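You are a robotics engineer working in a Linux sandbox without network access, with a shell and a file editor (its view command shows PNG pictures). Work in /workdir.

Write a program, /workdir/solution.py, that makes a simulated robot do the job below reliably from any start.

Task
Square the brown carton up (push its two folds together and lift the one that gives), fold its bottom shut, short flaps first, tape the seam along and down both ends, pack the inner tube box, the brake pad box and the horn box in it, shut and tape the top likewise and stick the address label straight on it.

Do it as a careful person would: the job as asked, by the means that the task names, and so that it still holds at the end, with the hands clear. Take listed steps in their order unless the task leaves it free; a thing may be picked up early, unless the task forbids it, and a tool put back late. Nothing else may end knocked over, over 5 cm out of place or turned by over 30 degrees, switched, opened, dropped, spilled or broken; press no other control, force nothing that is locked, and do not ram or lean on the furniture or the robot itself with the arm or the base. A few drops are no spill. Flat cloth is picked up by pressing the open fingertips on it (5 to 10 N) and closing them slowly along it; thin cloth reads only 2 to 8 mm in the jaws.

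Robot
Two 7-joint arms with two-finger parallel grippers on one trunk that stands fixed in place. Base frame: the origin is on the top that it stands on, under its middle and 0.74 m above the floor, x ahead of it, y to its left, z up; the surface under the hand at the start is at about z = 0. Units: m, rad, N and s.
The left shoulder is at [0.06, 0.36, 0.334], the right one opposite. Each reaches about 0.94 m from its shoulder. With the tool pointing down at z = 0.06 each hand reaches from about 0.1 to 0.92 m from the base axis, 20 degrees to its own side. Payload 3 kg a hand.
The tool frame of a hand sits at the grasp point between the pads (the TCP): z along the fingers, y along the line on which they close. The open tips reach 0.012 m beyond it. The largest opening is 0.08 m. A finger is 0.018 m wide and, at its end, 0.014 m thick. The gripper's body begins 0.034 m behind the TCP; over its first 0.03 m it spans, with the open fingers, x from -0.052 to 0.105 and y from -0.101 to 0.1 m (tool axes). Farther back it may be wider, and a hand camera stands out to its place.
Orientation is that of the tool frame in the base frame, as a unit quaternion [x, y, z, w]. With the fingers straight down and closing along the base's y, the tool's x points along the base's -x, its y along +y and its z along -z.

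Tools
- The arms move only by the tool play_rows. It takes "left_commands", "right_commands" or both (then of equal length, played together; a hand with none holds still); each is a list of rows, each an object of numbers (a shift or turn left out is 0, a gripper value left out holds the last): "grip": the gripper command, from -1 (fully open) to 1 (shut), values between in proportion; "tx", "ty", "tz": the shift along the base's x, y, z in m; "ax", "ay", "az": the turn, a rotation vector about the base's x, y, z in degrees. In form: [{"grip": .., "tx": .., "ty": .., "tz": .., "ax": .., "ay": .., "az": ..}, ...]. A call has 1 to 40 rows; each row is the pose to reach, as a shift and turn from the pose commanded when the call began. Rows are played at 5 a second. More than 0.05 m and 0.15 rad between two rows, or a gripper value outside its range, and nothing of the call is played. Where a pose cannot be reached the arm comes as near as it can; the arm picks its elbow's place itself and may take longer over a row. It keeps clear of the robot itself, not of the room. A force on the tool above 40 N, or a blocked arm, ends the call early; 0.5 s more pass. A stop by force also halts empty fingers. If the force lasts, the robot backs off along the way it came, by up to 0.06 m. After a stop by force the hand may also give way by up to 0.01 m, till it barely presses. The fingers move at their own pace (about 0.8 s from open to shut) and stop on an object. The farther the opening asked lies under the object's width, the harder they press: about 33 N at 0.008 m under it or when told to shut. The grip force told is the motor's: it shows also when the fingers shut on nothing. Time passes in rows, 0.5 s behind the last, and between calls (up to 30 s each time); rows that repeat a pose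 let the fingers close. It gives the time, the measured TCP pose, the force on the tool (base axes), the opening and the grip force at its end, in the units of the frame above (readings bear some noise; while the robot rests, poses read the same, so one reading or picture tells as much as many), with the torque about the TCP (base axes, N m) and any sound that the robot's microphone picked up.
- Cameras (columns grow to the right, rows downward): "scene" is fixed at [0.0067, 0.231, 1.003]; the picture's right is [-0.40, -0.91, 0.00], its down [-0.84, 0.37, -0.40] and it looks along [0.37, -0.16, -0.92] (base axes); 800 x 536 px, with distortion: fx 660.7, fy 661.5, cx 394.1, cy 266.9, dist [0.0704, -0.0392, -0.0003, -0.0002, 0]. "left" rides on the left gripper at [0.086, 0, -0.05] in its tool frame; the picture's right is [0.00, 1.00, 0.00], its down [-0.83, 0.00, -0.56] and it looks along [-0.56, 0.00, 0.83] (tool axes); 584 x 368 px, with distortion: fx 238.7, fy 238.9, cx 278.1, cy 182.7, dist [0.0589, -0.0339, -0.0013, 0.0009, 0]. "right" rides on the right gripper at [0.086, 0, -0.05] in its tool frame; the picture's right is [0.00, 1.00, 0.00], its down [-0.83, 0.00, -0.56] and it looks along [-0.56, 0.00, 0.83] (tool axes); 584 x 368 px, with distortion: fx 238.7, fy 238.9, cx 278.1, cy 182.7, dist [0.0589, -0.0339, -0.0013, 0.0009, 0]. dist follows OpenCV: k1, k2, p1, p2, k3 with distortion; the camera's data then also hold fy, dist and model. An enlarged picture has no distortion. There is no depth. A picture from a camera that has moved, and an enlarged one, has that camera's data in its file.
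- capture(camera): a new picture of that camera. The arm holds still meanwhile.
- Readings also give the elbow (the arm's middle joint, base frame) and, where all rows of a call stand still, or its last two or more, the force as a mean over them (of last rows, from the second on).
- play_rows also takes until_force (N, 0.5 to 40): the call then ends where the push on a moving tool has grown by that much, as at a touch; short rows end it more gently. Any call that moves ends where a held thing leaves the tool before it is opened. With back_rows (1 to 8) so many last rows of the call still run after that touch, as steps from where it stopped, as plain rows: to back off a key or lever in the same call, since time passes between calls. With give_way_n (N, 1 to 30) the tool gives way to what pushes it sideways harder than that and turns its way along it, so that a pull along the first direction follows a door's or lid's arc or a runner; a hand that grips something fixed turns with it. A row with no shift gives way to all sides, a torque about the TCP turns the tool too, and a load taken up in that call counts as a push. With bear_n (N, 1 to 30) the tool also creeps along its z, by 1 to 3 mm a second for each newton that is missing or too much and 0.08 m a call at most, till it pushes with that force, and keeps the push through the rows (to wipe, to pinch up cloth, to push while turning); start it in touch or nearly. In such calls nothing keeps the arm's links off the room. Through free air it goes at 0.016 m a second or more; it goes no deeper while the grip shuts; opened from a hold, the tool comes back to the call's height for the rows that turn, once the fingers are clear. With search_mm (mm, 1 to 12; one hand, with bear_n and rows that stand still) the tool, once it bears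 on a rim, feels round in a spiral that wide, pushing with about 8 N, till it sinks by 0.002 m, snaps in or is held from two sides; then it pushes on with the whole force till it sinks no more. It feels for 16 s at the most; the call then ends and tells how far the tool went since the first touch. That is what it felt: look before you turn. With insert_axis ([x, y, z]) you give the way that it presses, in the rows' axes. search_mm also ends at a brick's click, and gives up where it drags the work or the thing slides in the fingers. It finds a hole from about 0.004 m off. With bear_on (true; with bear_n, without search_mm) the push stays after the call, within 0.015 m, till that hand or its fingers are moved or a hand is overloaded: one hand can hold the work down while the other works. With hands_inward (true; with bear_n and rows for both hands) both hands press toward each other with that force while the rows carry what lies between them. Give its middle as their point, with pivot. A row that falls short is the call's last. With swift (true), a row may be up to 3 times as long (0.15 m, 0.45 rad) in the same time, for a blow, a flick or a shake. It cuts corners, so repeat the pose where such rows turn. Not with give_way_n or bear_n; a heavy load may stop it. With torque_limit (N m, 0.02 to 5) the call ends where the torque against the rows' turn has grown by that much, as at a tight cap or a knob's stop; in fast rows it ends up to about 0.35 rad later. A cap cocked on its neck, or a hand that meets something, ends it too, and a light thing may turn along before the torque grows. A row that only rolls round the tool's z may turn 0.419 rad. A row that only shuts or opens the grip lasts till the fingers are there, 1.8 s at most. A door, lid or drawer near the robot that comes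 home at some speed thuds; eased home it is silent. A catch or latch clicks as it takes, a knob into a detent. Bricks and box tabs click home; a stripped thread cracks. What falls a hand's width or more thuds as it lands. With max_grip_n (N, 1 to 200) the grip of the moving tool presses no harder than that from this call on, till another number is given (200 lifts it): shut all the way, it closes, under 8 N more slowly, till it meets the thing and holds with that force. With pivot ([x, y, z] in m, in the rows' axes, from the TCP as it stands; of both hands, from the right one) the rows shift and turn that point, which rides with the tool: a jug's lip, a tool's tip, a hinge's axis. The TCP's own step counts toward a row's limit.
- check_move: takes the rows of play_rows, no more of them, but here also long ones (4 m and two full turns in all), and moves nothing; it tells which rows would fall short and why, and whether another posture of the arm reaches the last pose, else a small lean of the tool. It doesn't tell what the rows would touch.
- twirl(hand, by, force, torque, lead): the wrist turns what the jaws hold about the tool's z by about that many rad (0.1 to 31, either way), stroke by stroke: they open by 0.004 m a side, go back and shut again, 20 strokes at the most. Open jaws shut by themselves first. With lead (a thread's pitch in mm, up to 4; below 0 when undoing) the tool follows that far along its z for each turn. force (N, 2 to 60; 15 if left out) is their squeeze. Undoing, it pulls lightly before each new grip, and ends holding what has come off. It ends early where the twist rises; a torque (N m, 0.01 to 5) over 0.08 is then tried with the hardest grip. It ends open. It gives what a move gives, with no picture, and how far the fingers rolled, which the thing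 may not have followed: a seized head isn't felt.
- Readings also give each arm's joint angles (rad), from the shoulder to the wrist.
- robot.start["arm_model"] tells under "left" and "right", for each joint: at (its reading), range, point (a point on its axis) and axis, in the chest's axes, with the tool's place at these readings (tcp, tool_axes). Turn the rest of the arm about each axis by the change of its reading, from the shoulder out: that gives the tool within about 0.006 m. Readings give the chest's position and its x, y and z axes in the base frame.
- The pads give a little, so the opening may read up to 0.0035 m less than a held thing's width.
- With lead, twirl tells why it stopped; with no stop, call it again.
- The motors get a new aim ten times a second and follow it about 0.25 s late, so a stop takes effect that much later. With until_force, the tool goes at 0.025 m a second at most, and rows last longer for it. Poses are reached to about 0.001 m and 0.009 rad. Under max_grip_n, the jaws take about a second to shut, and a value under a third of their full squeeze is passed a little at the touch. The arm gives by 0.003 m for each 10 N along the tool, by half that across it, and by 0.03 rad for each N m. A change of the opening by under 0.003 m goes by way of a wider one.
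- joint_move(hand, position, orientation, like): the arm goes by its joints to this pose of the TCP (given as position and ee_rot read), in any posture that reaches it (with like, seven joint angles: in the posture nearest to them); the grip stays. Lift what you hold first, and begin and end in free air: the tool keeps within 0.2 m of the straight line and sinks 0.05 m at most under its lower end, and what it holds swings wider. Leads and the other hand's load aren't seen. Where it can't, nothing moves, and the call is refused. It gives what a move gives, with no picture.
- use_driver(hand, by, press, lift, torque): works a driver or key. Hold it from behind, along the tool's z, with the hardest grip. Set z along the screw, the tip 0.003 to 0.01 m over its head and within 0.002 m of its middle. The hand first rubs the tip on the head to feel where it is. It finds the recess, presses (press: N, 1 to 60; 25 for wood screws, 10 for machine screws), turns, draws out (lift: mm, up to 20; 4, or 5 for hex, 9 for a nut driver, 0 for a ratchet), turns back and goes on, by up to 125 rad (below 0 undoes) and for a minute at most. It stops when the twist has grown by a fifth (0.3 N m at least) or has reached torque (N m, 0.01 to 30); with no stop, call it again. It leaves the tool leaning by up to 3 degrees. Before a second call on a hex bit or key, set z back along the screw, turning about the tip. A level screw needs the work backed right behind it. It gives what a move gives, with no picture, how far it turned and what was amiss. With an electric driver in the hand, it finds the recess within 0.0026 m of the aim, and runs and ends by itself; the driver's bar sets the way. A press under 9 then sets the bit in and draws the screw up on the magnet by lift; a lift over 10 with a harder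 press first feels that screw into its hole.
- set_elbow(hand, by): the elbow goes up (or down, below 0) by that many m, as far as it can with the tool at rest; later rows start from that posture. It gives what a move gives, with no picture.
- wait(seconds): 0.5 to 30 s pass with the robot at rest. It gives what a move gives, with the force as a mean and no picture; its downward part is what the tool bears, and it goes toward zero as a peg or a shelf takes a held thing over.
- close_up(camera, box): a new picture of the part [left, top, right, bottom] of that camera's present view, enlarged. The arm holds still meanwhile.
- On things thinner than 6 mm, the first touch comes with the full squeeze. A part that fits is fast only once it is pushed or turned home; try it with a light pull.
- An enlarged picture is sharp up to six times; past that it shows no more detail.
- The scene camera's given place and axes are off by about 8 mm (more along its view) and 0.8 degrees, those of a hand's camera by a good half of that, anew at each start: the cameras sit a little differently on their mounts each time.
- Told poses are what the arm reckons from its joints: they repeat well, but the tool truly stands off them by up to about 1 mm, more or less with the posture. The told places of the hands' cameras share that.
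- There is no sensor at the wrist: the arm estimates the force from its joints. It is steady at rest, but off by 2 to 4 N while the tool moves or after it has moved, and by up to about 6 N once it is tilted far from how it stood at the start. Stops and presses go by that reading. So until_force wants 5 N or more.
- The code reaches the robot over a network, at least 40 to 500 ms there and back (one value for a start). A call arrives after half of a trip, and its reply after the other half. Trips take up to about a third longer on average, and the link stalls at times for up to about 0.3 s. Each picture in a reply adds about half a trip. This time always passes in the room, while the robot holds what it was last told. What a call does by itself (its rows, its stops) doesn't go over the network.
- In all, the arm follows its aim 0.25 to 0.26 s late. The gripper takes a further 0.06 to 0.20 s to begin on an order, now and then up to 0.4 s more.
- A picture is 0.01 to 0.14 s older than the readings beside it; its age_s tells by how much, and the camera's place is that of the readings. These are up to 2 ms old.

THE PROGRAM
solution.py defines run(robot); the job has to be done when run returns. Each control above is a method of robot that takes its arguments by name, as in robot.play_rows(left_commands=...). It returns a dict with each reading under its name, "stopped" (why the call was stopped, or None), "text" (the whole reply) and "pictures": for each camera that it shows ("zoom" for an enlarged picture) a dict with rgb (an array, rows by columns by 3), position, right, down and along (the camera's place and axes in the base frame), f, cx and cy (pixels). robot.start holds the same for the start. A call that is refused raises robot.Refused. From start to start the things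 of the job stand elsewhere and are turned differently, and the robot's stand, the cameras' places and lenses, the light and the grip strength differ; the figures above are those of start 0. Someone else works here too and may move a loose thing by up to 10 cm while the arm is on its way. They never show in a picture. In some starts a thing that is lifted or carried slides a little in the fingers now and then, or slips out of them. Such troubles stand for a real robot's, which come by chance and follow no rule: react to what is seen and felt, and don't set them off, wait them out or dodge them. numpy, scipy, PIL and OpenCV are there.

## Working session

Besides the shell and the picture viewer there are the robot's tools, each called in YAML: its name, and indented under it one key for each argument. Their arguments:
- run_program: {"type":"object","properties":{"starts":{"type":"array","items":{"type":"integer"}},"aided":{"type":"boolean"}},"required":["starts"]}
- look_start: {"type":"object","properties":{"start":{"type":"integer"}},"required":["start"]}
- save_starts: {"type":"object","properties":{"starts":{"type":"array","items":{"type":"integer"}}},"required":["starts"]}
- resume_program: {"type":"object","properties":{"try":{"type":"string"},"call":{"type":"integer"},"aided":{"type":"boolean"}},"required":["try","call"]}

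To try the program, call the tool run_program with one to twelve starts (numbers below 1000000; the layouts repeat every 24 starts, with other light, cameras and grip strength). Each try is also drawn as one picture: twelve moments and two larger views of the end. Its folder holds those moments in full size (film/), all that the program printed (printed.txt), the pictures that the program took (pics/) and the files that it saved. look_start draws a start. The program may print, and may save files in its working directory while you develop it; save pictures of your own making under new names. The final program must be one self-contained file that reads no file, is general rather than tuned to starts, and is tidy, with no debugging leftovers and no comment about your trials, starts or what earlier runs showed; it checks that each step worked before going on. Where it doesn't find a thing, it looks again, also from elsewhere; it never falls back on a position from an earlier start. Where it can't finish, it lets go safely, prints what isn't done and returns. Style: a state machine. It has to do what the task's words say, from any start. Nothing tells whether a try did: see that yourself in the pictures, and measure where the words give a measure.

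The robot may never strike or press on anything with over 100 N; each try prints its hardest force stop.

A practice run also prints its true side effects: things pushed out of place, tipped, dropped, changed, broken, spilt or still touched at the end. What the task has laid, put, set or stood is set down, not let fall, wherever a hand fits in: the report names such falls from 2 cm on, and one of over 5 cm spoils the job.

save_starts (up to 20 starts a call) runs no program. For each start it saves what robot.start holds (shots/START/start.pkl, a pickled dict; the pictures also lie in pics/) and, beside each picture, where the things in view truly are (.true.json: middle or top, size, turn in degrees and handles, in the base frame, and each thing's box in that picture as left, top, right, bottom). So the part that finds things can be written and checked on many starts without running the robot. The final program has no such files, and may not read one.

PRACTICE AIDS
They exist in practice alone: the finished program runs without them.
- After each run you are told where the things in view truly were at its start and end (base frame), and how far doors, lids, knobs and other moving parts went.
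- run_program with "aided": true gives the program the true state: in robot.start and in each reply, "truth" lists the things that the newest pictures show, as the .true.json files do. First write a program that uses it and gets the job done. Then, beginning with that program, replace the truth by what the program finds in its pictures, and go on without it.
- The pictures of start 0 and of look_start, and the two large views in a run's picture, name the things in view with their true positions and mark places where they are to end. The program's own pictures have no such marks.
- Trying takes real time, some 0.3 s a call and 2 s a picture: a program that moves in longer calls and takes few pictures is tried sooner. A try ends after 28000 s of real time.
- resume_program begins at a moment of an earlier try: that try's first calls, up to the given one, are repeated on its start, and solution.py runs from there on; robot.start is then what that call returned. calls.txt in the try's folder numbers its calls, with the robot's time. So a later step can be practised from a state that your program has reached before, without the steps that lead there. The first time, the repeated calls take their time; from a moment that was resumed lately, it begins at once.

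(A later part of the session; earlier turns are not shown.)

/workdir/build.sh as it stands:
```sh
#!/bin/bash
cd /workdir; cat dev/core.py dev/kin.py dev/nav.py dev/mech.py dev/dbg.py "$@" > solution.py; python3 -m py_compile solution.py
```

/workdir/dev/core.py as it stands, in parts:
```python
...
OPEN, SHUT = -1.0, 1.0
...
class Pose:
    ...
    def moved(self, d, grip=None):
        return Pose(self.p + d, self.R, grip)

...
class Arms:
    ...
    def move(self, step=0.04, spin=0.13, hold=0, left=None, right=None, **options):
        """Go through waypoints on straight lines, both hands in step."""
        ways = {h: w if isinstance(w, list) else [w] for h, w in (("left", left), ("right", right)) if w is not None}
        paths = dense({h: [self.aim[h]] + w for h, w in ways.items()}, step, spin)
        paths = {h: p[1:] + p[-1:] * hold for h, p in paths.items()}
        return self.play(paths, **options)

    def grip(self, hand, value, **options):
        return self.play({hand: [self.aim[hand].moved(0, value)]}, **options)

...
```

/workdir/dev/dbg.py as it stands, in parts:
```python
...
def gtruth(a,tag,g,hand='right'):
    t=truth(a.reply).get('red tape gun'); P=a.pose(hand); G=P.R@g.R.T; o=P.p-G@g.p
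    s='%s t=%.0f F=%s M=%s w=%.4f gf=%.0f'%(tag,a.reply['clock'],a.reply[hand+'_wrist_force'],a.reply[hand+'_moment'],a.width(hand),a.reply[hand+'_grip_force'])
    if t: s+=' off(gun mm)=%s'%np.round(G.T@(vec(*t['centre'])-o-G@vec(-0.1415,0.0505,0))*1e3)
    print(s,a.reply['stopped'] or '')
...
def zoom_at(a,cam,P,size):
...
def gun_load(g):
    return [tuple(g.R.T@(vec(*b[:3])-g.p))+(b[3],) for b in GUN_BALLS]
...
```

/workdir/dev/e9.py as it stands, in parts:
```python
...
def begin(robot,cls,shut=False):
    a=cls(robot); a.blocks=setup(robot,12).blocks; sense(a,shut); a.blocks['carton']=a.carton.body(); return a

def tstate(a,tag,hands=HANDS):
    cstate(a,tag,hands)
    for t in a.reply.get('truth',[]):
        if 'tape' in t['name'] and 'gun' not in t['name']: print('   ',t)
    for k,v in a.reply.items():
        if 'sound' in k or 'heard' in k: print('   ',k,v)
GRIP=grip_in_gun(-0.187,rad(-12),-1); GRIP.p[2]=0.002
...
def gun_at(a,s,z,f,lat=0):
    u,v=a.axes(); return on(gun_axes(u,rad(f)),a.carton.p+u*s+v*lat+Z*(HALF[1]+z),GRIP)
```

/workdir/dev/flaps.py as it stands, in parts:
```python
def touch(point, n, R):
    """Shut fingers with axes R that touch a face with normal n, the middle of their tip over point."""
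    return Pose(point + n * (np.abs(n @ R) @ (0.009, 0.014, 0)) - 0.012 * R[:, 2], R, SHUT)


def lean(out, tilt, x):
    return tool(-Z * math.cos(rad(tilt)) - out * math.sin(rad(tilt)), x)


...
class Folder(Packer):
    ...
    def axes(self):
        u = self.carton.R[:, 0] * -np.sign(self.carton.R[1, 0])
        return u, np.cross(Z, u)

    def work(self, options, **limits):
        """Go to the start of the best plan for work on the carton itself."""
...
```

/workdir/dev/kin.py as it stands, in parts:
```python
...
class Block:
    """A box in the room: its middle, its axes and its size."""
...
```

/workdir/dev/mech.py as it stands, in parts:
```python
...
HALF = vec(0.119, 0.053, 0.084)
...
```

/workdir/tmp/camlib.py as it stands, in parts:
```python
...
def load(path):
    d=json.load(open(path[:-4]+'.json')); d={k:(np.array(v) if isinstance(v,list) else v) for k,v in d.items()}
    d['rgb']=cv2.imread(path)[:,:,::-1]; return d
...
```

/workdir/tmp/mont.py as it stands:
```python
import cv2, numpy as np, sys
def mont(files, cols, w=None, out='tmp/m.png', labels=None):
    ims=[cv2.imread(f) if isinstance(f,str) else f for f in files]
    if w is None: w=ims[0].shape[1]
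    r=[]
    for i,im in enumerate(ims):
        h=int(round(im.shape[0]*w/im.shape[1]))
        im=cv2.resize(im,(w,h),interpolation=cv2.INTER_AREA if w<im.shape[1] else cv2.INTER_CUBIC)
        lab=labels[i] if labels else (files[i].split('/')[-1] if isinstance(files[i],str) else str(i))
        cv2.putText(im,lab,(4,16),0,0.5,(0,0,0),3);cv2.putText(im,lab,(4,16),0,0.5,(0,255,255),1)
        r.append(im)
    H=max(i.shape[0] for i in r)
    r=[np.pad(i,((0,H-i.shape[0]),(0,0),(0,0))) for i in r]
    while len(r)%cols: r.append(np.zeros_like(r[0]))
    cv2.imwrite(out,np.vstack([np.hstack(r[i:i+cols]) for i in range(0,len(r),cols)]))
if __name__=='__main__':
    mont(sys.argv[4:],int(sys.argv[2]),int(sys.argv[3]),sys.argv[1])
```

```bash
cd /workdir; ls runs/033_start12 runs/033_start12/pics runs/032_start12/pics runs/003_start0/pics; cat runs/033_start12/printed.txt; cat tmp/dry.py
```

```text
runs/003_start0/pics:
000_left.json
000_left.png
000_right.json
000_right.png
000_scene.json
000_scene.png
001_zoom.json
001_zoom.png
002_zoom.json
002_zoom.png
003_zoom.json
003_zoom.png
004_zoom.json
004_zoom.png
006_right.json
006_right.png
007_zoom.json
007_zoom.png
008_zoom.json
008_zoom.png
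009_zoom.json
009_zoom.png

runs/032_start12/pics:
187_left.json
187_left.png
188_scene.json
188_scene.png
194_left.json
194_left.png
201_left.json
201_left.png
202_scene.json
202_scene.png

runs/033_start12:
calls.txt
film
film.png
log.pkl
pics
printed.txt
solution.py

runs/033_start12/pics:
204_scene.json
204_scene.png
205_scene.json
205_scene.png
217_zoom.json
217_zoom.png
223_zoom.json
223_zoom.png
227_zoom.json
227_zoom.png
sense t=333 c=[279  3 131] yaw-89.5 up-1:0 al=88 bB=90 fB=90 lB=90 rB=90 
approach #1 40 apart 1000 |l joints 61@2/3 self 66@2/3 hand at carton 62
hold t=340 Fl=[-1 0 9] Fr=[ 0 4 -1] c=[280  3 131] yaw-89.6 up-1:0 al=88 bB=90 fB=90 lB=90 rB=90 
k0 t=342 Fl=[-1 0 9] Fr=[ 0 4 -2] c=[280  3 131] yaw-89.6 up-1:0 al=88 bB=90 fB=90 lB=90 rB=90 
k30 t=344 Fl=[-1 -1 9] Fr=[1 4 2] c=[280  3 131] yaw-89.7 up-1:0 al=88 bB=90 fB=90 lB=90 rB=90 
k60 t=346 Fl=[-1 0 9] Fr=[-2 2 4] c=[280  3 131] yaw-89.7 up-1:0 al=88 bB=90 fB=90 lB=90 rB=90 
k90 t=348 Fl=[-1 -1 9] Fr=[-1 -7 12] c=[280  3 131] yaw-89.7 up-1:0 al=88 bB=90 fB=90 lB=90 rB=90 
z-0.020 t=350 Fl=[-1 -1 9] Fr=[0 4 4] c=[280  3 131] yaw-89.7 up-1:0 al=88 bB=90 fB=90 lB=90 rB=90 
z-0.040 t=352 Fl=[-1 -1 9] Fr=[-1 3 7] c=[280  3 131] yaw-89.7 up-1:0 al=88 bB=90 fB=90 lB=90 rB=90 
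z-0.055 t=353 Fl=[-1 -1 9] Fr=[0 6 7] c=[279  3 131] yaw-89.5 up-1:0 al=88 bB=90 fB=90 lB=90 rB=90 
f36 t=356 Fl=[-1 -1 9] Fr=[1 3 5] c=[279  3 131] yaw-89.5 up-1:0 al=88 bB=90 fB=90 lB=90 rB=90 
    heard rip
 t=356 F=[0.9, 2.9, 5.2] M=[1.73, 0.23, 0.35] w=0.0302 gf=32 off(gun mm)=[-8. 15. -2.] 
f42 t=358 Fl=[-1 0 10] Fr=[-2 3 7] c=[279  3 131] yaw-89.5 up-1:0 al=88 bB=90 fB=90 lB=90 rB=90 
    heard rip
 t=358 F=[-1.9, 3.3, 7.4] M=[2.05, 0.18, 0.58] w=0.0310 gf=32 off(gun mm)=[-8. 17. -1.] 
f48 t=360 Fl=[-1 0 9] Fr=[0 2 9] c=[279  3 131] yaw-89.5 up-1:0 al=88 bB=90 fB=90 lB=90 rB=90 
 t=360 F=[-0.4, 2.5, 8.7] M=[2.06, 0.22, 0.55] w=0.0317 gf=32 off(gun mm)=[-10.  18.  -2.] 
f54 t=362 Fl=[-1 0 8] Fr=[ 0 3 10] c=[279  3 131] yaw-89.5 up-1:0 al=88 bB=90 fB=90 lB=90 rB=90 
    heard rip
 t=362 F=[0.5, 3.0, 10.5] M=[2.35, 0.15, 0.36] w=0.0329 gf=32 off(gun mm)=[-9. 20. -2.] 
f60 t=364 Fl=[-2 1 8] Fr=[ 1 0 16] c=[279  4 131] yaw-89.5 up-1:0 al=88 bB=90 fB=90 lB=90 rB=90 
 t=364 F=[1.3, 0.4, 16.3] M=[2.65, -0.22, -0.04] w=0.0344 gf=32 off(gun mm)=[-11.  21.  -1.] 
away t=366 Fl=[-2 1 9] Fr=[ 0 6 12] c=[279  3 131] yaw-89.5 up-1:0 al=88 bB=90 fB=90 lB=90 rB=90 
away t=367 Fl=[-2 0 8] Fr=[ 1 6 12] c=[279  3 131] yaw-89.5 up-1:0 al=88 bB=90 fB=90 lB=90 rB=90 
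away t=369 Fl=[-2 1 9] Fr=[ 0 6 14] c=[279  3 131] yaw-89.5 up-1:0 al=88 bB=90 fB=90 lB=90 rB=90 
"""Kinematic dry run of solution.py: python3 tmp/dry.py START"""
import sys,pickle,json,glob,numpy as np
g={'__name__':'sol'}; exec(compile(open('/workdir/solution.py').read(),'solution.py','exec'),g)
Rot=g['Rot']; Pose=g['Pose']
GUNS={}
class Robot:
    class Refused(Exception): pass
    dry_=True
    def __init__(s,n,log=None,call=None):
        s.start=pickle.load(open('/workdir/shots/%d/start.pkl'%n,'rb')); T={}
        for f in glob.glob('/workdir/shots/%d/pics/*.true.json'%n):
            for t in json.load(open(f))['things']: T[t['name']]=t
        s.start['truth']=list(T.values())
        if log:
            L=pickle.load(open(log+'/log.pkl','rb'))
            for e in L[:call%len(L)+1]: s.start.update(e[2])
        s.q={h:np.array(s.start[h+'_joint angles']) for h in g['HANDS']}; s.t=0; s.w={h:.08 for h in s.q}
        s.cmd={h:g['forward'](h,s.q[h]) for h in s.q}
    def rep(s,**k):
        r=dict(s.start); r.update(stopped=None,text='',clock=s.t)
        for h in s.q:
            P=g['forward'](h,s.q[h]); r[h+'_position']=P.p.tolist(); r[h+'_ee_rot']=Rot.from_matrix(P.R).as_quat().tolist(); r[h+'_joint angles']=s.q[h].tolist(); r[h+'_width']=s.w[h]
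        r.update(k); return r
    def play_rows(s,left_commands=None,right_commands=None,swift=False,**o):
        extra={}
        for h,rows in (('left',left_commands),('right',right_commands)):
            if not rows: continue
            assert len(rows)<=40
            c=s.cmd[h]; last=c
            for i,r in enumerate(rows):
                P=Pose(c.p+[r.get(k,0) for k in ('tx','ty','tz')],Rot.from_rotvec(np.radians([r.get(k,0) for k in ('ax','ay','az')])).as_matrix()@c.R)
                k=3 if swift else 1
                if np.linalg.norm(P.p-last.p)>0.05*k or np.linalg.norm(g['rotvec'](P.R@last.R.T))>0.15*k: raise s.Refused('row too long')
                q=g['follow'](h,s.q[h][None],[P])[0,0]
                if (q>g['JOINT_HI']).any() or (q<g['JOINT_LO']-[0,0,0,0,0,.376,0]).any():
                    extra[h+' hand out of reach']='row %d %s'%(i,np.round(q,2)); last=g['forward'](h,s.q[h]); break
                s.q[h]=q; last=P
                if 'grip' in r: s.w[h]=max(0.022*(r['grip']>0.9),(1-r['grip'])*.04)
            s.cmd[h]=last
        s.t+=0.2*len(left_commands or right_commands)+.5
        return s.rep(**extra)
    def joint_move(s,hand,position,orientation,like=None):
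        P=Pose(position,Rot.from_quat(orientation).as_matrix()); Q=g['postures'](hand,P,0.01); like=s.q[hand] if like is None else like
        s.q[hand]=Q[np.linalg.norm(Q-like,axis=1).argmin()]; s.cmd[hand]=P; s.t+=3; return s.rep()
    def __getattr__(s,n): return lambda **k:s.rep()
if __name__=='__main__':
    g['run'](Robot(int(sys.argv[1]),*([sys.argv[2],int(sys.argv[3])] if len(sys.argv)>2 else [])))
```

```bash
cd /workdir; python3 tmp/mont.py tmp/m.png 3 520 runs/003_start0/pics/001_zoom.png runs/003_start0/pics/002_zoom.png runs/003_start0/pics/003_zoom.png runs/003_start0/pics/004_zoom.png runs/003_start0/pics/007_zoom.png runs/003_start0/pics/008_zoom.png runs/003_start0/pics/009_zoom.png runs/033_start12/pics/217_zoom.png runs/032_start12/pics/201_left.png
```

```text
(no output)
```

View /workdir/tmp/m.png

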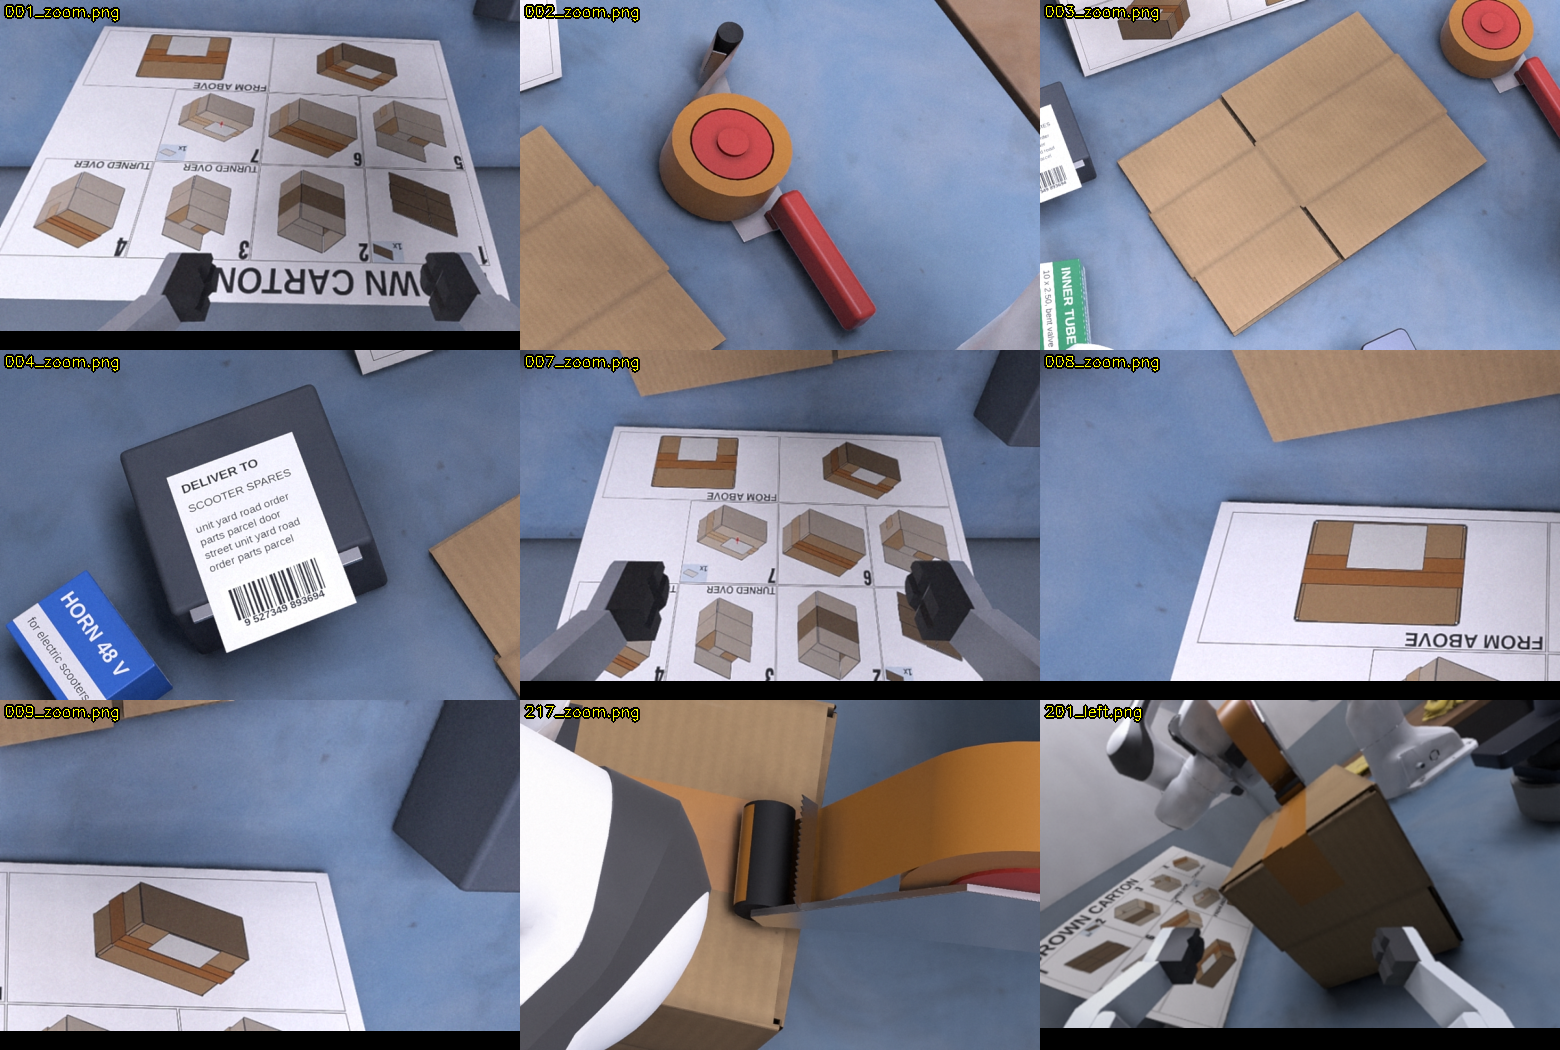

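```bash
cd /workdir; cat > dev/x6.py <<'E'
def main(robot):
    a=begin(robot,Folder); a.blocks['carton']=Block(a.carton.p-0.04*Z,a.carton.R,[.238,.186,.168]); del a.blocks['gun']
    a.load['right']=gun_load(GRIP); L=0.131; u,v=a.axes()
    top=a.carton.p+HALF[1]*Z
    opts=[]
    for t,x in itertools.product((0,15),(u,-u)):
        P=touch(top-0.06*u,Z,lean(-u,t,x)); opts.append({'left':[P.moved(0.07*Z),P.moved(-0.004*Z)]})
    a.grip('left',OPEN)
    w=a.work(opts)['left']; a.move(left=[w[1].moved(0.01*Z),w[1].moved(0)],step=0.01,hold=2); tstate(a,'hold')
    def go(s,z,f,tag=''):
        a.move(right=gun_at(a,s,z,f),step=0.005,spin=0.04,hold=2); gtruth(a,'s%.3f z%.3f f%d %s'%(s,z,f,a.reply.get('heard','')),GRIP)
    def look(z): zoom_at(a,'right',top+0.125*u+z*Z,0.16)
    a.robot.capture(camera='right')
    go(.119,.008,38); look(0)
    go(.130,.008,34); go(.137,.002,30); go(.137,-.012,28); look(-.01)
    for s in (.133,.130,.127): go(s,-.012,28)
    look(-.01)
    for z in (-.025,-.04,-.055): go(.127,z,28)
    look(-.05)
    for f in (36,42,48,54,60):
        go(0.127+max(0,f-48)*0.0004,-0.055,f)
        if f in (48,60): look(-.05)
    for d in (0.01,0.03,0.06): go(0.132+d,-0.055,60)
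    look(-.05); tstate(a,'end')
E
./build.sh dev/flaps.py dev/e9.py dev/x6.py; python3 tmp/dry.py 12 runs/032_start12 -1 | cut -c1-150 | grep -v '^s0'
```

```text
sense t=332 c=[279  3 131] yaw-89.5 up-1:0 al=88 bB=90 fB=90 lB=90 rB=90 
approach #1 40 apart 1000 |l joints 61@2/3 self 66@2/3 hand at carton 62
hold t=6 Fl=[-1 0 0] Fr=[ 0 5 -1] c=[279  3 131] yaw-89.5 up-1:0 al=88 bB=90 fB=90 lB=90 rB=90 
    heard rip, rip
end t=36 Fl=[-1 0 0] Fr=[ 0 5 -1] c=[279  3 131] yaw-89.5 up-1:0 al=88 bB=90 fB=90 lB=90 rB=90 
    heard rip, rip
```

resume_program:
  try: "032_start12"
  call: 161
  aided: true

```text
start 12: the program ran to its end; ended at 377 s after 30 calls; force stops 0; side effects: pc carton back bottom is still touched; pc carton front bottom is still touched; pc gun is still touched; picture: runs/034_start12/film.png
truly, at the start (base frame, m): brown carton middle [0.371, 0.019, 0.002], turned -94.0 degrees; inner tube box middle [0.284, 0.276, 0.025], turned 4.0 degrees; brown carton inside top [0.327, 0.022, 0.084], turned -94.0 degrees; brake pad box middle [0.227, 0.378, 0.015], turned -121.0 degrees; horn box middle [0.392, 0.42, 0.023], turned -157.0 degrees; address label middle [0.499, 0.243, 0.075], turned -87.0 degrees; carton leaflet middle [0.634, -0.075, 0.133], turned -89.0 degrees; brown carton front top flap middle [0.462, 0.014, 0.002], turned to 0.0 degrees (shut 90.0, open 0.0); brown carton left top flap middle [0.461, 0.049, 0.008], turned to 0.0 degrees (shut 90.0, open 0.0); brown carton back top flap middle [0.452, -0.146, 0.011], turned to 0.0 degrees (shut 90.0, open 0.0); brown carton left wall middle [0.373, 0.054, 0.008], turned to 2.0 degrees (shut 90.0, open 0.0); brown carton back wall middle [0.361, -0.14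, 0.011], turned to 178.0 degrees (shut 90.0, open 0.0); label feeder middle [0.525, 0.244, 0.038], turned -87.0 degrees; brown carton left bottom flap middle [0.286, 0.06, 0.008], turned to 0.0 degrees (shut 90.0, open 0.0); brown carton front bottom flap middle [0.28, 0.025, 0.002], turned to 0.0 degrees (shut 90.0, open 0.0); brown carton back bottom flap middle [0.27, -0.134, 0.011], turned to 0.0 degrees (shut 90.0, open 0.0)
truly, at the end (base frame, m): brown carton middle [0.198, 0.006, 0.131], turned -89.0 degrees; inner tube box middle [0.284, 0.276, 0.025], turned 4.0 degrees; brown carton inside top [0.28, 0.007, 0.176], turned -89.0 degrees; brake pad box middle [0.227, 0.378, 0.015], turned -121.0 degrees; horn box middle [0.392, 0.42, 0.023], turned -157.0 degrees; address label middle [0.499, 0.243, 0.075], turned -87.0 degrees; brown carton left bottom flap middle [0.278, 0.08, 0.178], turned to 89.9 degrees (shut 90.0, open 0.0); brown carton front bottom flap middle [0.239, 0.006, 0.182], turned to 90.2 degrees (shut 90.0, open 0.0); red tape gun middle [0.282, -0.216, 0.275], turned 89.0 degrees; brown carton back bottom flap middle [0.321, 0.001, 0.182], turned to 90.2 degrees (shut 90.0, open 0.0); brown carton left wall middle [0.279, 0.121, 0.131], turned to 87.7 degrees (shut 90.0, open 0.0); brown carton back wall middle [0.362, 0.002, 0.131], turned to 92.3 degrees (shut 90.0, open 0.0); brown carton right bottom flap middle [0.282, -0.072, 0.178], turned to 89.9 degrees (shut 90.0, open 0.0); brown carton left top flap middle [0.279, 0.121, 0.044], turned to 0.0 degrees (shut 90.0, open 0.0); brown carton front top flap middle [0.198, 0.006, 0.04], turned to 0.6 degrees (shut 90.0, open 0.0); brown carton right wall middle [0.281, -0.113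, 0.131], turned to 87.7 degrees (shut 90.0, open 0.0)
truly, parts that move: brown carton front top flap turns from 90 (shut) to 0 (open) degrees: 0 at the start, 0 to 0.9 on the way, 0.6 at the end; brown carton left top flap turns from 90 (shut) to 0 (open) degrees: 0 at the start, 0 to 0 on the way, 0 at the end; brown carton back top flap turns from 90 (shut) to 0 (open) degrees: 0 at the start, 0 to 0 on the way, 0 at the end; brown carton left wall turns from 90 (shut) to 0 (open) degrees: 2 at the start, 2 to 87.8 on the way, 87.7 at the end; brown carton back wall turns from 90 (shut) to 0 (open) degrees: 178 at the start, 92.2 to 178 on the way, 92.3 at the end; brown carton left bottom flap turns from 90 (shut) to 0 (open) degrees: 0 at the start, 0 to 90 on the way, 89.9 at the end; brown carton front bottom flap turns from 90 (shut) to 0 (open) degrees: 0 at the start, 0 to 90.3 on the way, 90.2 at the end; brown carton back bottom flap turns from 90 (shut) to 0 (open) degrees: 0 at the start, 0 to 90.3 on the way, 90.2 at the end
sense t=333 c=[279  3 131] yaw-89.5 up-1:0 al=88 bB=90 fB=90 lB=90 rB=90 
approach #1 40 apart 1000 |l joints 61@2/3 self 66@2/3 hand at carton 62
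hold t=340 Fl=[-2 2 10] Fr=[ 0 4 -1] c=[280  3 131] yaw-89.6 up-1:0 al=88 bB=90 fB=90 lB=90 rB=90 
s0.119 z0.008 f38  t=342 F=[0.5, 5.0, -1.4] M=[0.33, 0.13, 0.54] w=0.0222 gf=32 off(gun mm)=[-1.  1. -1.] 
s0.130 z0.008 f34  t=345 F=[-1.0, 4.0, -4.5] M=[-0.2, 0.13, 0.57] w=0.0219 gf=32 off(gun mm)=[0. 1. 0.] 
s0.137 z0.002 f30  t=347 F=[-0.5, 4.5, -3.8] M=[-0.12, 0.01, 0.61] w=0.0219 gf=32 off(gun mm)=[ 0. -0.  1.] 
s0.137 z-0.012 f28  t=349 F=[0.0, 4.4, -4.4] M=[-0.26, 0.13, 0.6] w=0.0219 gf=32 off(gun mm)=[-0.  0.  1.] 
s0.133 z-0.012 f28  t=351 F=[-2.2, 2.3, -4.5] M=[-0.19, 0.05, 0.41] w=0.0219 gf=32 off(gun mm)=[ 0. -0.  0.] 
s0.130 z-0.012 f28  t=352 F=[-1.8, 1.2, -5.3] M=[-0.39, 0.15, 0.32] w=0.0219 gf=32 off(gun mm)=[-0.  0.  0.] 
s0.127 z-0.012 f28 rip t=354 F=[-2.1, -0.8, -4.9] M=[-0.68, 0.23, 0.47] w=0.0219 gf=32 off(gun mm)=[0. 0. 0.] 
s0.127 z-0.025 f28 rip t=356 F=[-0.7, -0.4, -4.6] M=[-0.66, 0.13, 0.51] w=0.0219 gf=32 off(gun mm)=[ 0. -0.  0.] 
s0.127 z-0.040 f28 rip t=357 F=[0.2, -0.7, -2.3] M=[-0.68, -0.05, 0.48] w=0.0219 gf=32 off(gun mm)=[-0.  0.  0.] 
s0.127 z-0.055 f28  t=359 F=[-0.3, 1.7, -3.7] M=[-0.7, 0.06, 0.78] w=0.0219 gf=32 off(gun mm)=[ 0. -0.  0.] 
s0.127 z-0.055 f36  t=362 F=[-1.2, 1.9, -6.5] M=[-0.69, 0.29, 0.48] w=0.0220 gf=32 off(gun mm)=[-0. -0.  0.] 
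s0.127 z-0.055 f42  t=364 F=[-0.5, 0.2, -4.2] M=[-0.57, -0.02, 0.26] w=0.0220 gf=32 off(gun mm)=[ 1. -0.  1.] 
s0.127 z-0.055 f48 snap t=366 F=[-1.3, -1.2, -4.9] M=[-0.68, 0.2, 0.32] w=0.0220 gf=32 off(gun mm)=[ 1. -0.  1.] 
s0.129 z-0.055 f54  t=368 F=[-1.1, -1.2, -5.0] M=[-0.74, 0.3, 0.41] w=0.0220 gf=32 off(gun mm)=[-0. -0.  1.] 
s0.132 z-0.055 f60  t=370 F=[-0.3, -4.4, 2.8] M=[-0.7, 0.01, 0.26] w=0.0220 gf=32 off(gun mm)=[ 1. -0.  1.] 
s0.142 z-0.055 f60  t=372 F=[0.3, 5.8, -6.5] M=[0.0, 0.28, 0.62] w=0.0220 gf=32 off(gun mm)=[ 1. -1.  1.] 
s0.162 z-0.055 f60  t=374 F=[0.2, 5.1, -5.5] M=[-0.09, 0.14, 0.55] w=0.0220 gf=33 off(gun mm)=[ 0. -1.  0.] 
s0.192 z-0.055 f60  t=376 F=[-0.4, 4.9, -5.5] M=[-0.02, 0.14, 0.59] w=0.0220 gf=32 off(gun mm)=[ 0. -0.  1.] 
end t=376 Fl=[-2 3 9] Fr=[ 0 5 -6] c=[280  4 131] yaw-89.4 up-1:0 al=88 bB=90 fB=90 lB=90 rB=90
```

```bash
cd /workdir; ls runs/034_start12/pics/*.png; python3 tmp/mont.py tmp/m.png 3 500 $(ls runs/034_start12/pics/*.png | tail -8) runs/034_start12/film/$(ls runs/034_start12/film | tail -1); ls runs/034_start12/film
```

```text
runs/034_start12/pics/205_scene.png
runs/034_start12/pics/206_scene.png
runs/034_start12/pics/210_right.png
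runs/034_start12/pics/212_right.png
runs/034_start12/pics/216_right.png
runs/034_start12/pics/221_right.png
runs/034_start12/pics/225_right.png
runs/034_start12/pics/229_right.png
runs/034_start12/pics/232_right.png
runs/034_start12/pics/237_right.png
00_333s.png
01_333s.png
02_333s.png
03_333s.png
04_333s.png
05_333s.png
06_352s.png
07_352s.png
08_372s.png
09_372s.png
10_377s.png
11_377s.png
```

View /workdir/tmp/m.png

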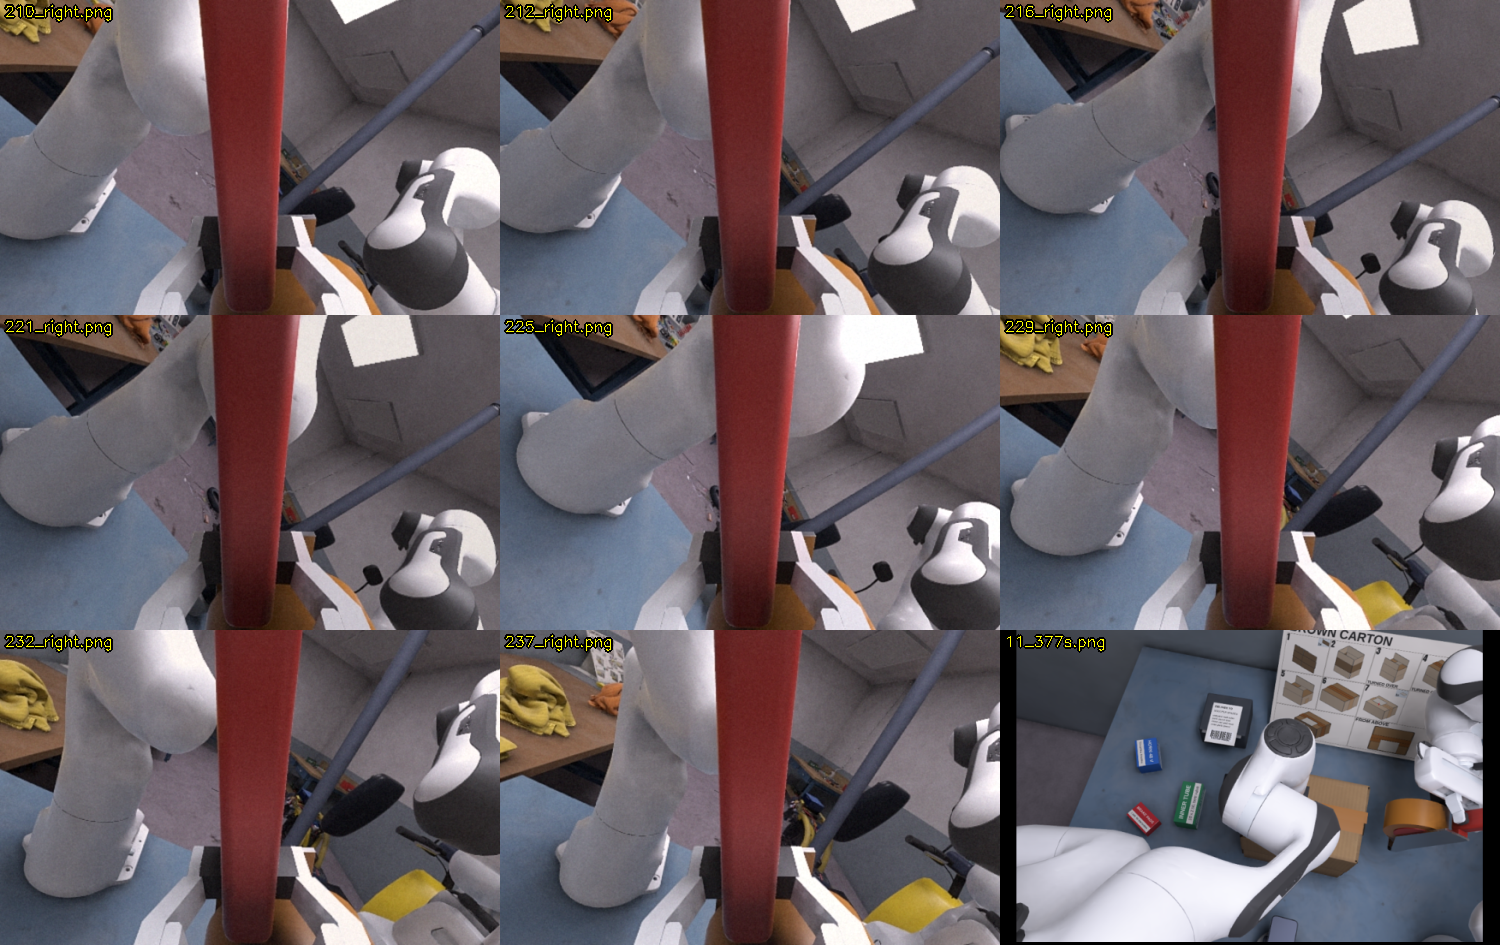

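```bash
cd /workdir
cat > tmp/lay.py <<'E'
import json,glob,numpy as np,cv2
from PIL import Image
def things(n):
    T={}
    for f in glob.glob('/workdir/shots/%d/pics/*.true.json'%n):
        for t in json.load(open(f))['things']: T[t['name']]=t
    return T
if __name__=='__main__':
  ims=[]
  for n in range(24):
    T=things(n); im=np.full((200,330,3),255,np.uint8)
    P=lambda p:(int(165-p[1]*240),int(180-p[0]*240))
    def rect(c,yaw,sz,col):
        R=np.array([[np.cos(yaw),-np.sin(yaw)],[np.sin(yaw),np.cos(yaw)]])
        cv2.polylines(im,[np.array([P(np.array(c[:2])+R@(np.array(k)*sz[:2]/2)) for k in ((1,1),(1,-1),(-1,-1),(-1,1))])],True,col,1,cv2.LINE_AA)
    for k,t in T.items():
        col={'inner tube box':(0,160,0),'brake pad box':(255,0,0),'horn box':(0,0,255),'label feeder':(0,0,0),'address label':(128,128,128),'red tape gun':(255,0,255)}.get(k)
        y=np.radians(t.get('yaw',0))
        if col: rect(t['centre'],y,np.array(t['size']),col)
        if k=='brown carton': rect(np.array(t['centre'][:2])+.08*np.array([np.cos(y),np.sin(y)]),y,np.array([.39,.26]),(200,130,50))
        if k=='carton leaflet': rect(t['centre'],y,np.array([.43,.18]),(0,180,180))
    rect((.28,0),0,np.array([.168,.238]),(150,150,255))
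    for s in (1,-1): cv2.circle(im,P((.06,.36*s)),22,(90,90,90),1)
    cv2.putText(im,str(n),(3,15),0,.5,(0,0,0)); im[:,0]=0; im[0]=0; ims.append(im)
  Image.fromarray(np.vstack([np.hstack(ims[i:i+5]+[np.full_like(ims[0],255)]*(5-len(ims[i:i+5]))) for i in range(0,24,5)])).save('/workdir/tmp/m.png')
E
python3 tmp/lay.py
```

```text
(no output)
```

View /workdir/tmp/m.png

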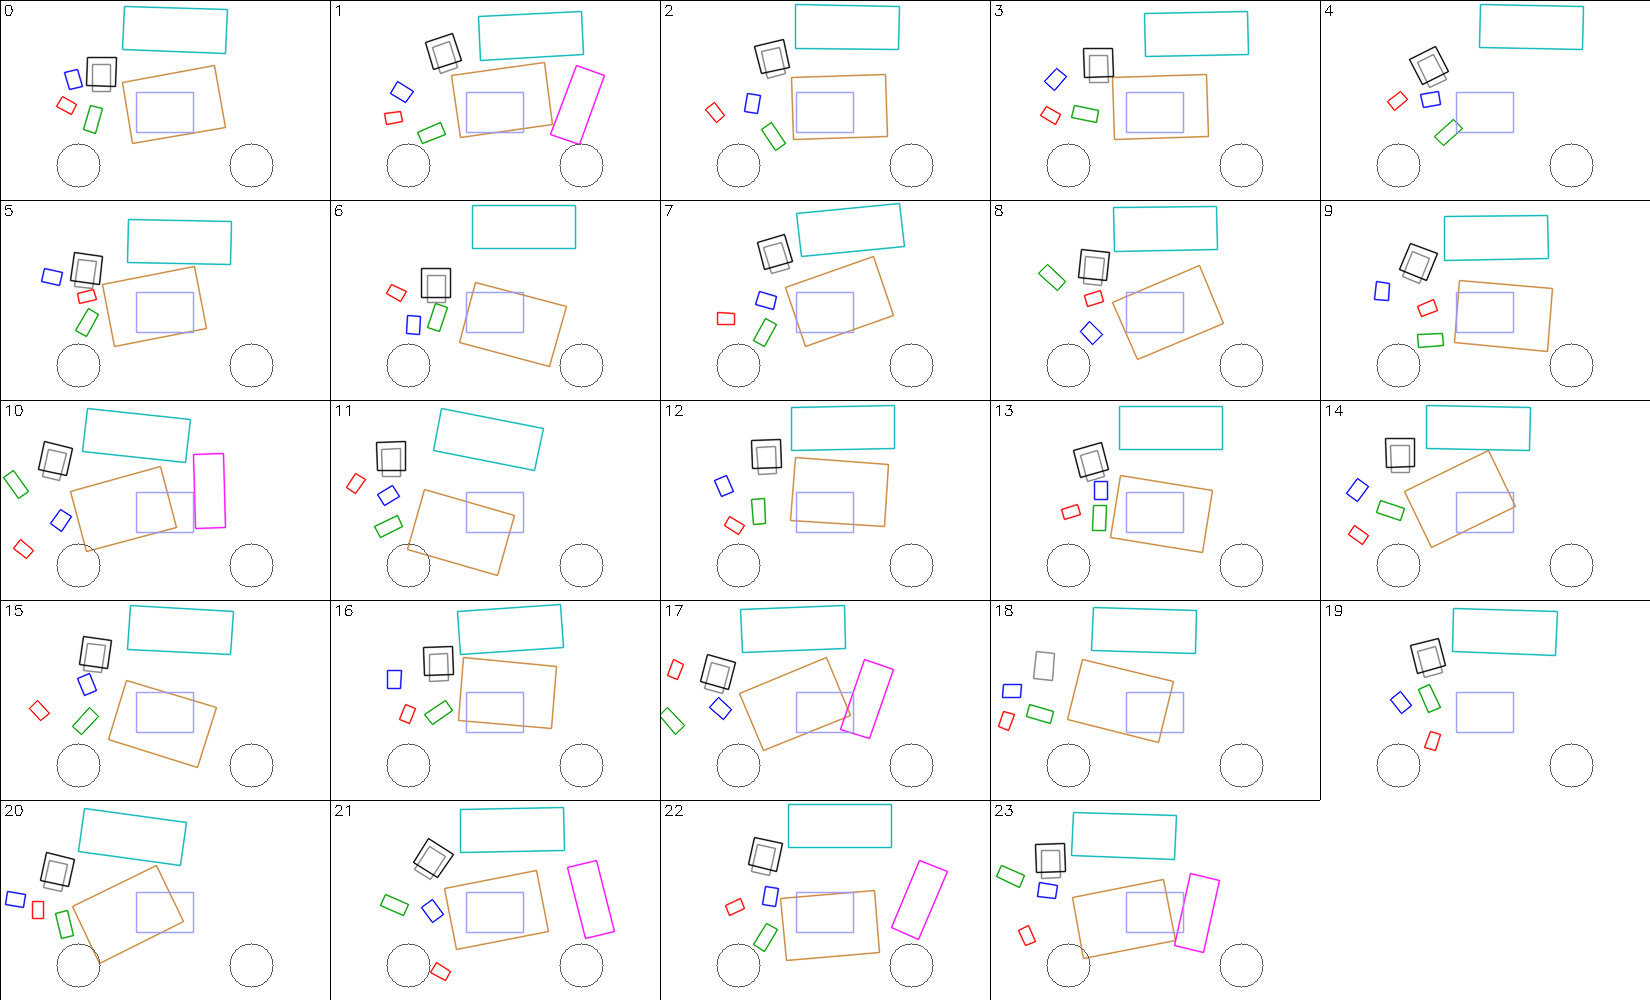

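```bash
cd /workdir; python3 tmp/mont.py tmp/m.png 3 540 $(for n in 23 17 11 20 4 12; do echo shots/$n/pics/000_scene.png; done); cat tmp/camlib.py; cat dev/e8.py
```

```text
import numpy as np, cv2, json
def load(path):
    d=json.load(open(path[:-4]+'.json')); d={k:(np.array(v) if isinstance(v,list) else v) for k,v in d.items()}
    d['rgb']=cv2.imread(path)[:,:,::-1]; return d
def proj(c,P):
    P=np.asarray(P,float); q=P-c['position']
    x=q@c['right']; y=q@c['down']; z=q@c['along']; x=x/z; y=y/z
    if 'dist' in c:
        k1,k2,p1,p2,k3=c['dist']; r2=x*x+y*y; g=1+k1*r2+k2*r2*r2+k3*r2**3
        x,y=x*g+2*p1*x*y+p2*(r2+2*x*x), y*g+p1*(r2+2*y*y)+2*p2*x*y
    return np.stack([c['f']*x+c['cx'], c.get('fy',c['f'])*y+c['cy']],-1)
def ray(c,uv):
    uv=np.asarray(uv,float)
    x=(uv[...,0]-c['cx'])/c['f']; y=(uv[...,1]-c['cy'])/c.get('fy',c['f'])
    if 'dist' in c:
        k1,k2,p1,p2,k3=c['dist']; x0,y0=x,y
        for _ in range(10):
            r2=x*x+y*y; g=1+k1*r2+k2*r2*r2+k3*r2**3
            x,y=(x0-2*p1*x*y-p2*(r2+2*x*x))/g,(y0-p1*(r2+2*y*y)-2*p2*x*y)/g
    return x[...,None]*c['right']+y[...,None]*c['down']+c['along']
def onz(c,uv,z):
    d=ray(c,uv); t=(z-c['position'][2])/d[...,2]; return c['position']+d*t[...,None]
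def rect(c,o,ex,ey,xr,yr,res,grid=0.01):
    xs=np.arange(xr[0],xr[1],res); ys=np.arange(yr[1],yr[0],-res)
    P=np.asarray(o)+xs[None,:,None]*np.asarray(ex)+ys[:,None,None]*np.asarray(ey)
    uv=proj(c,P).astype(np.float32)
    im=cv2.remap(np.ascontiguousarray(c['rgb'][:,:,::-1]),uv[...,0],uv[...,1],cv2.INTER_CUBIC)
    if grid:
        for x in np.arange(np.ceil(xr[0]/grid),xr[1]/grid):
            for y in np.arange(np.ceil(yr[0]/grid),yr[1]/grid):
                cv2.circle(im,(int(round((x*grid-xr[0])/res)),int(round((yr[1]-y*grid)/res))),2 if x%5==0 and y%5==0 else 0,(0,255,0),-1)
            if x%2==0: cv2.putText(im,'%d'%round(x*grid*1000),(int((x*grid-xr[0])/res)-8,10),0,0.33,(0,255,255))
        for y in np.arange(np.ceil(yr[0]/grid),yr[1]/grid):
            if y%2==0: cv2.putText(im,'%d'%round(y*grid*1000),(0,int((yr[1]-y*grid)/res)+3),0,0.33,(0,255,255))
    return im
def tri(obs):
    A=np.zeros((3,3));b=np.zeros(3)
    for c,uv in obs:
        d=ray(c,uv); d=d/np.linalg.norm(d); M=np.eye(3)-np.outer(d,d); A+=M; b+=M@c['position']
    return np.linalg.solve(A,b)
def tip(edge,out,tilt,x):
    """Shut fingers whose inner bottom edge lies at edge, leaning by tilt toward out."""
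    R=tool(-Z*math.cos(tilt)-out*math.sin(tilt),x)
    return Pose(edge-R@vec(-0.009*np.sign(out@x),0,0.012),R,SHUT)
def main(robot):
    a=Mover(robot); blocks_from_truth(a)
    t=truth(a.reply)['brown carton']; c=vec(*t['centre'][:2],0); e1=turn(Z,rad(t['yaw']))@X
    shift=0.14; c=c-0.02*np.cross(Z,e1)
    def poses(deg,d,zl,tl,dz=0):
        al=rad(deg); s=shift*(1-math.cos(min(al,rad(90))))
        L=c+(s-0.115)*e1; K=L+0.23*e1
        off=-0.004*math.sin(al)*(deg>45)+max(0,zl-0.006)/math.tan(al)
        return tip(L+(d+off)*e1+zl*Z,-e1,rad(tl),-e1),tip(K+(0.16*math.cos(al)-d)*e1+(0.003+dz+0.16*math.sin(al))*Z,e1,rad(8),-e1)
    l0,r0=poses(2,-0.01,0.0035,8)
    plan=[(2,.007,.0035,8),(6,.007,.0035,8),(12,.007,.0035,8),(20,.005,.0035,8),(30,.003,.0035,8),(40,.002,.0035,8),(50,.002,.004,12),(60,.002,.008,20),(70,.002,.016,28),(80,.002,.026,36),(90,.002,.036,42),(96,.002,.044,46)]
    W=[poses(*p) for p in plan]
    over=[poses(d,0,.04,40,dz)[1] for d,dz in ((100,-.001),(110,0),(120,.001),(130,.002),(140,.003))]
    a.grip('left',SHUT); a.grip('right',SHUT)
    a.approach('right',[[r0.moved(0.1*Z),r0]+[w[1] for w in W]+over])
    a.approach('left',[[l0.moved(0.1*Z),l0]+[w[0] for w in W]],need=-0.02)
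    a.move(left=[l0.moved(0.02*Z),l0],right=[r0.moved(0.02*Z),r0],step=0.02,hold=2); snap(a)
    for p,(l,r) in zip(plan,W):
        a.move(left=l,right=r,step=0.003 if p[0]<5 else 0.006,hold=2); cstate(a,'al%d'%p[0])
    snap(a)
    a.move(right=over[0],left=a.aim['left'].moved(-0.01*e1+0.003*Z),step=0.004,hold=2); cstate(a,'100')
    a.move(left=a.aim['left'].moved(-0.15*e1+0.15*Z),step=0.03); cstate(a,'left off')
    for r in over[1:]:
        a.move(right=r,step=0.006,hold=2); cstate(a,'over')
    snap(a)
    for d in (130,120,110,100,90,80):
        a.move(right=poses(d,-0.003,.04,40,0.008)[1],step=0.006,hold=2); cstate(a,'back%d'%d)
    a.move(right=a.aim['right'].moved(0.05*e1+0.05*Z),hold=10); cstate(a,'end'); snap(a)
```

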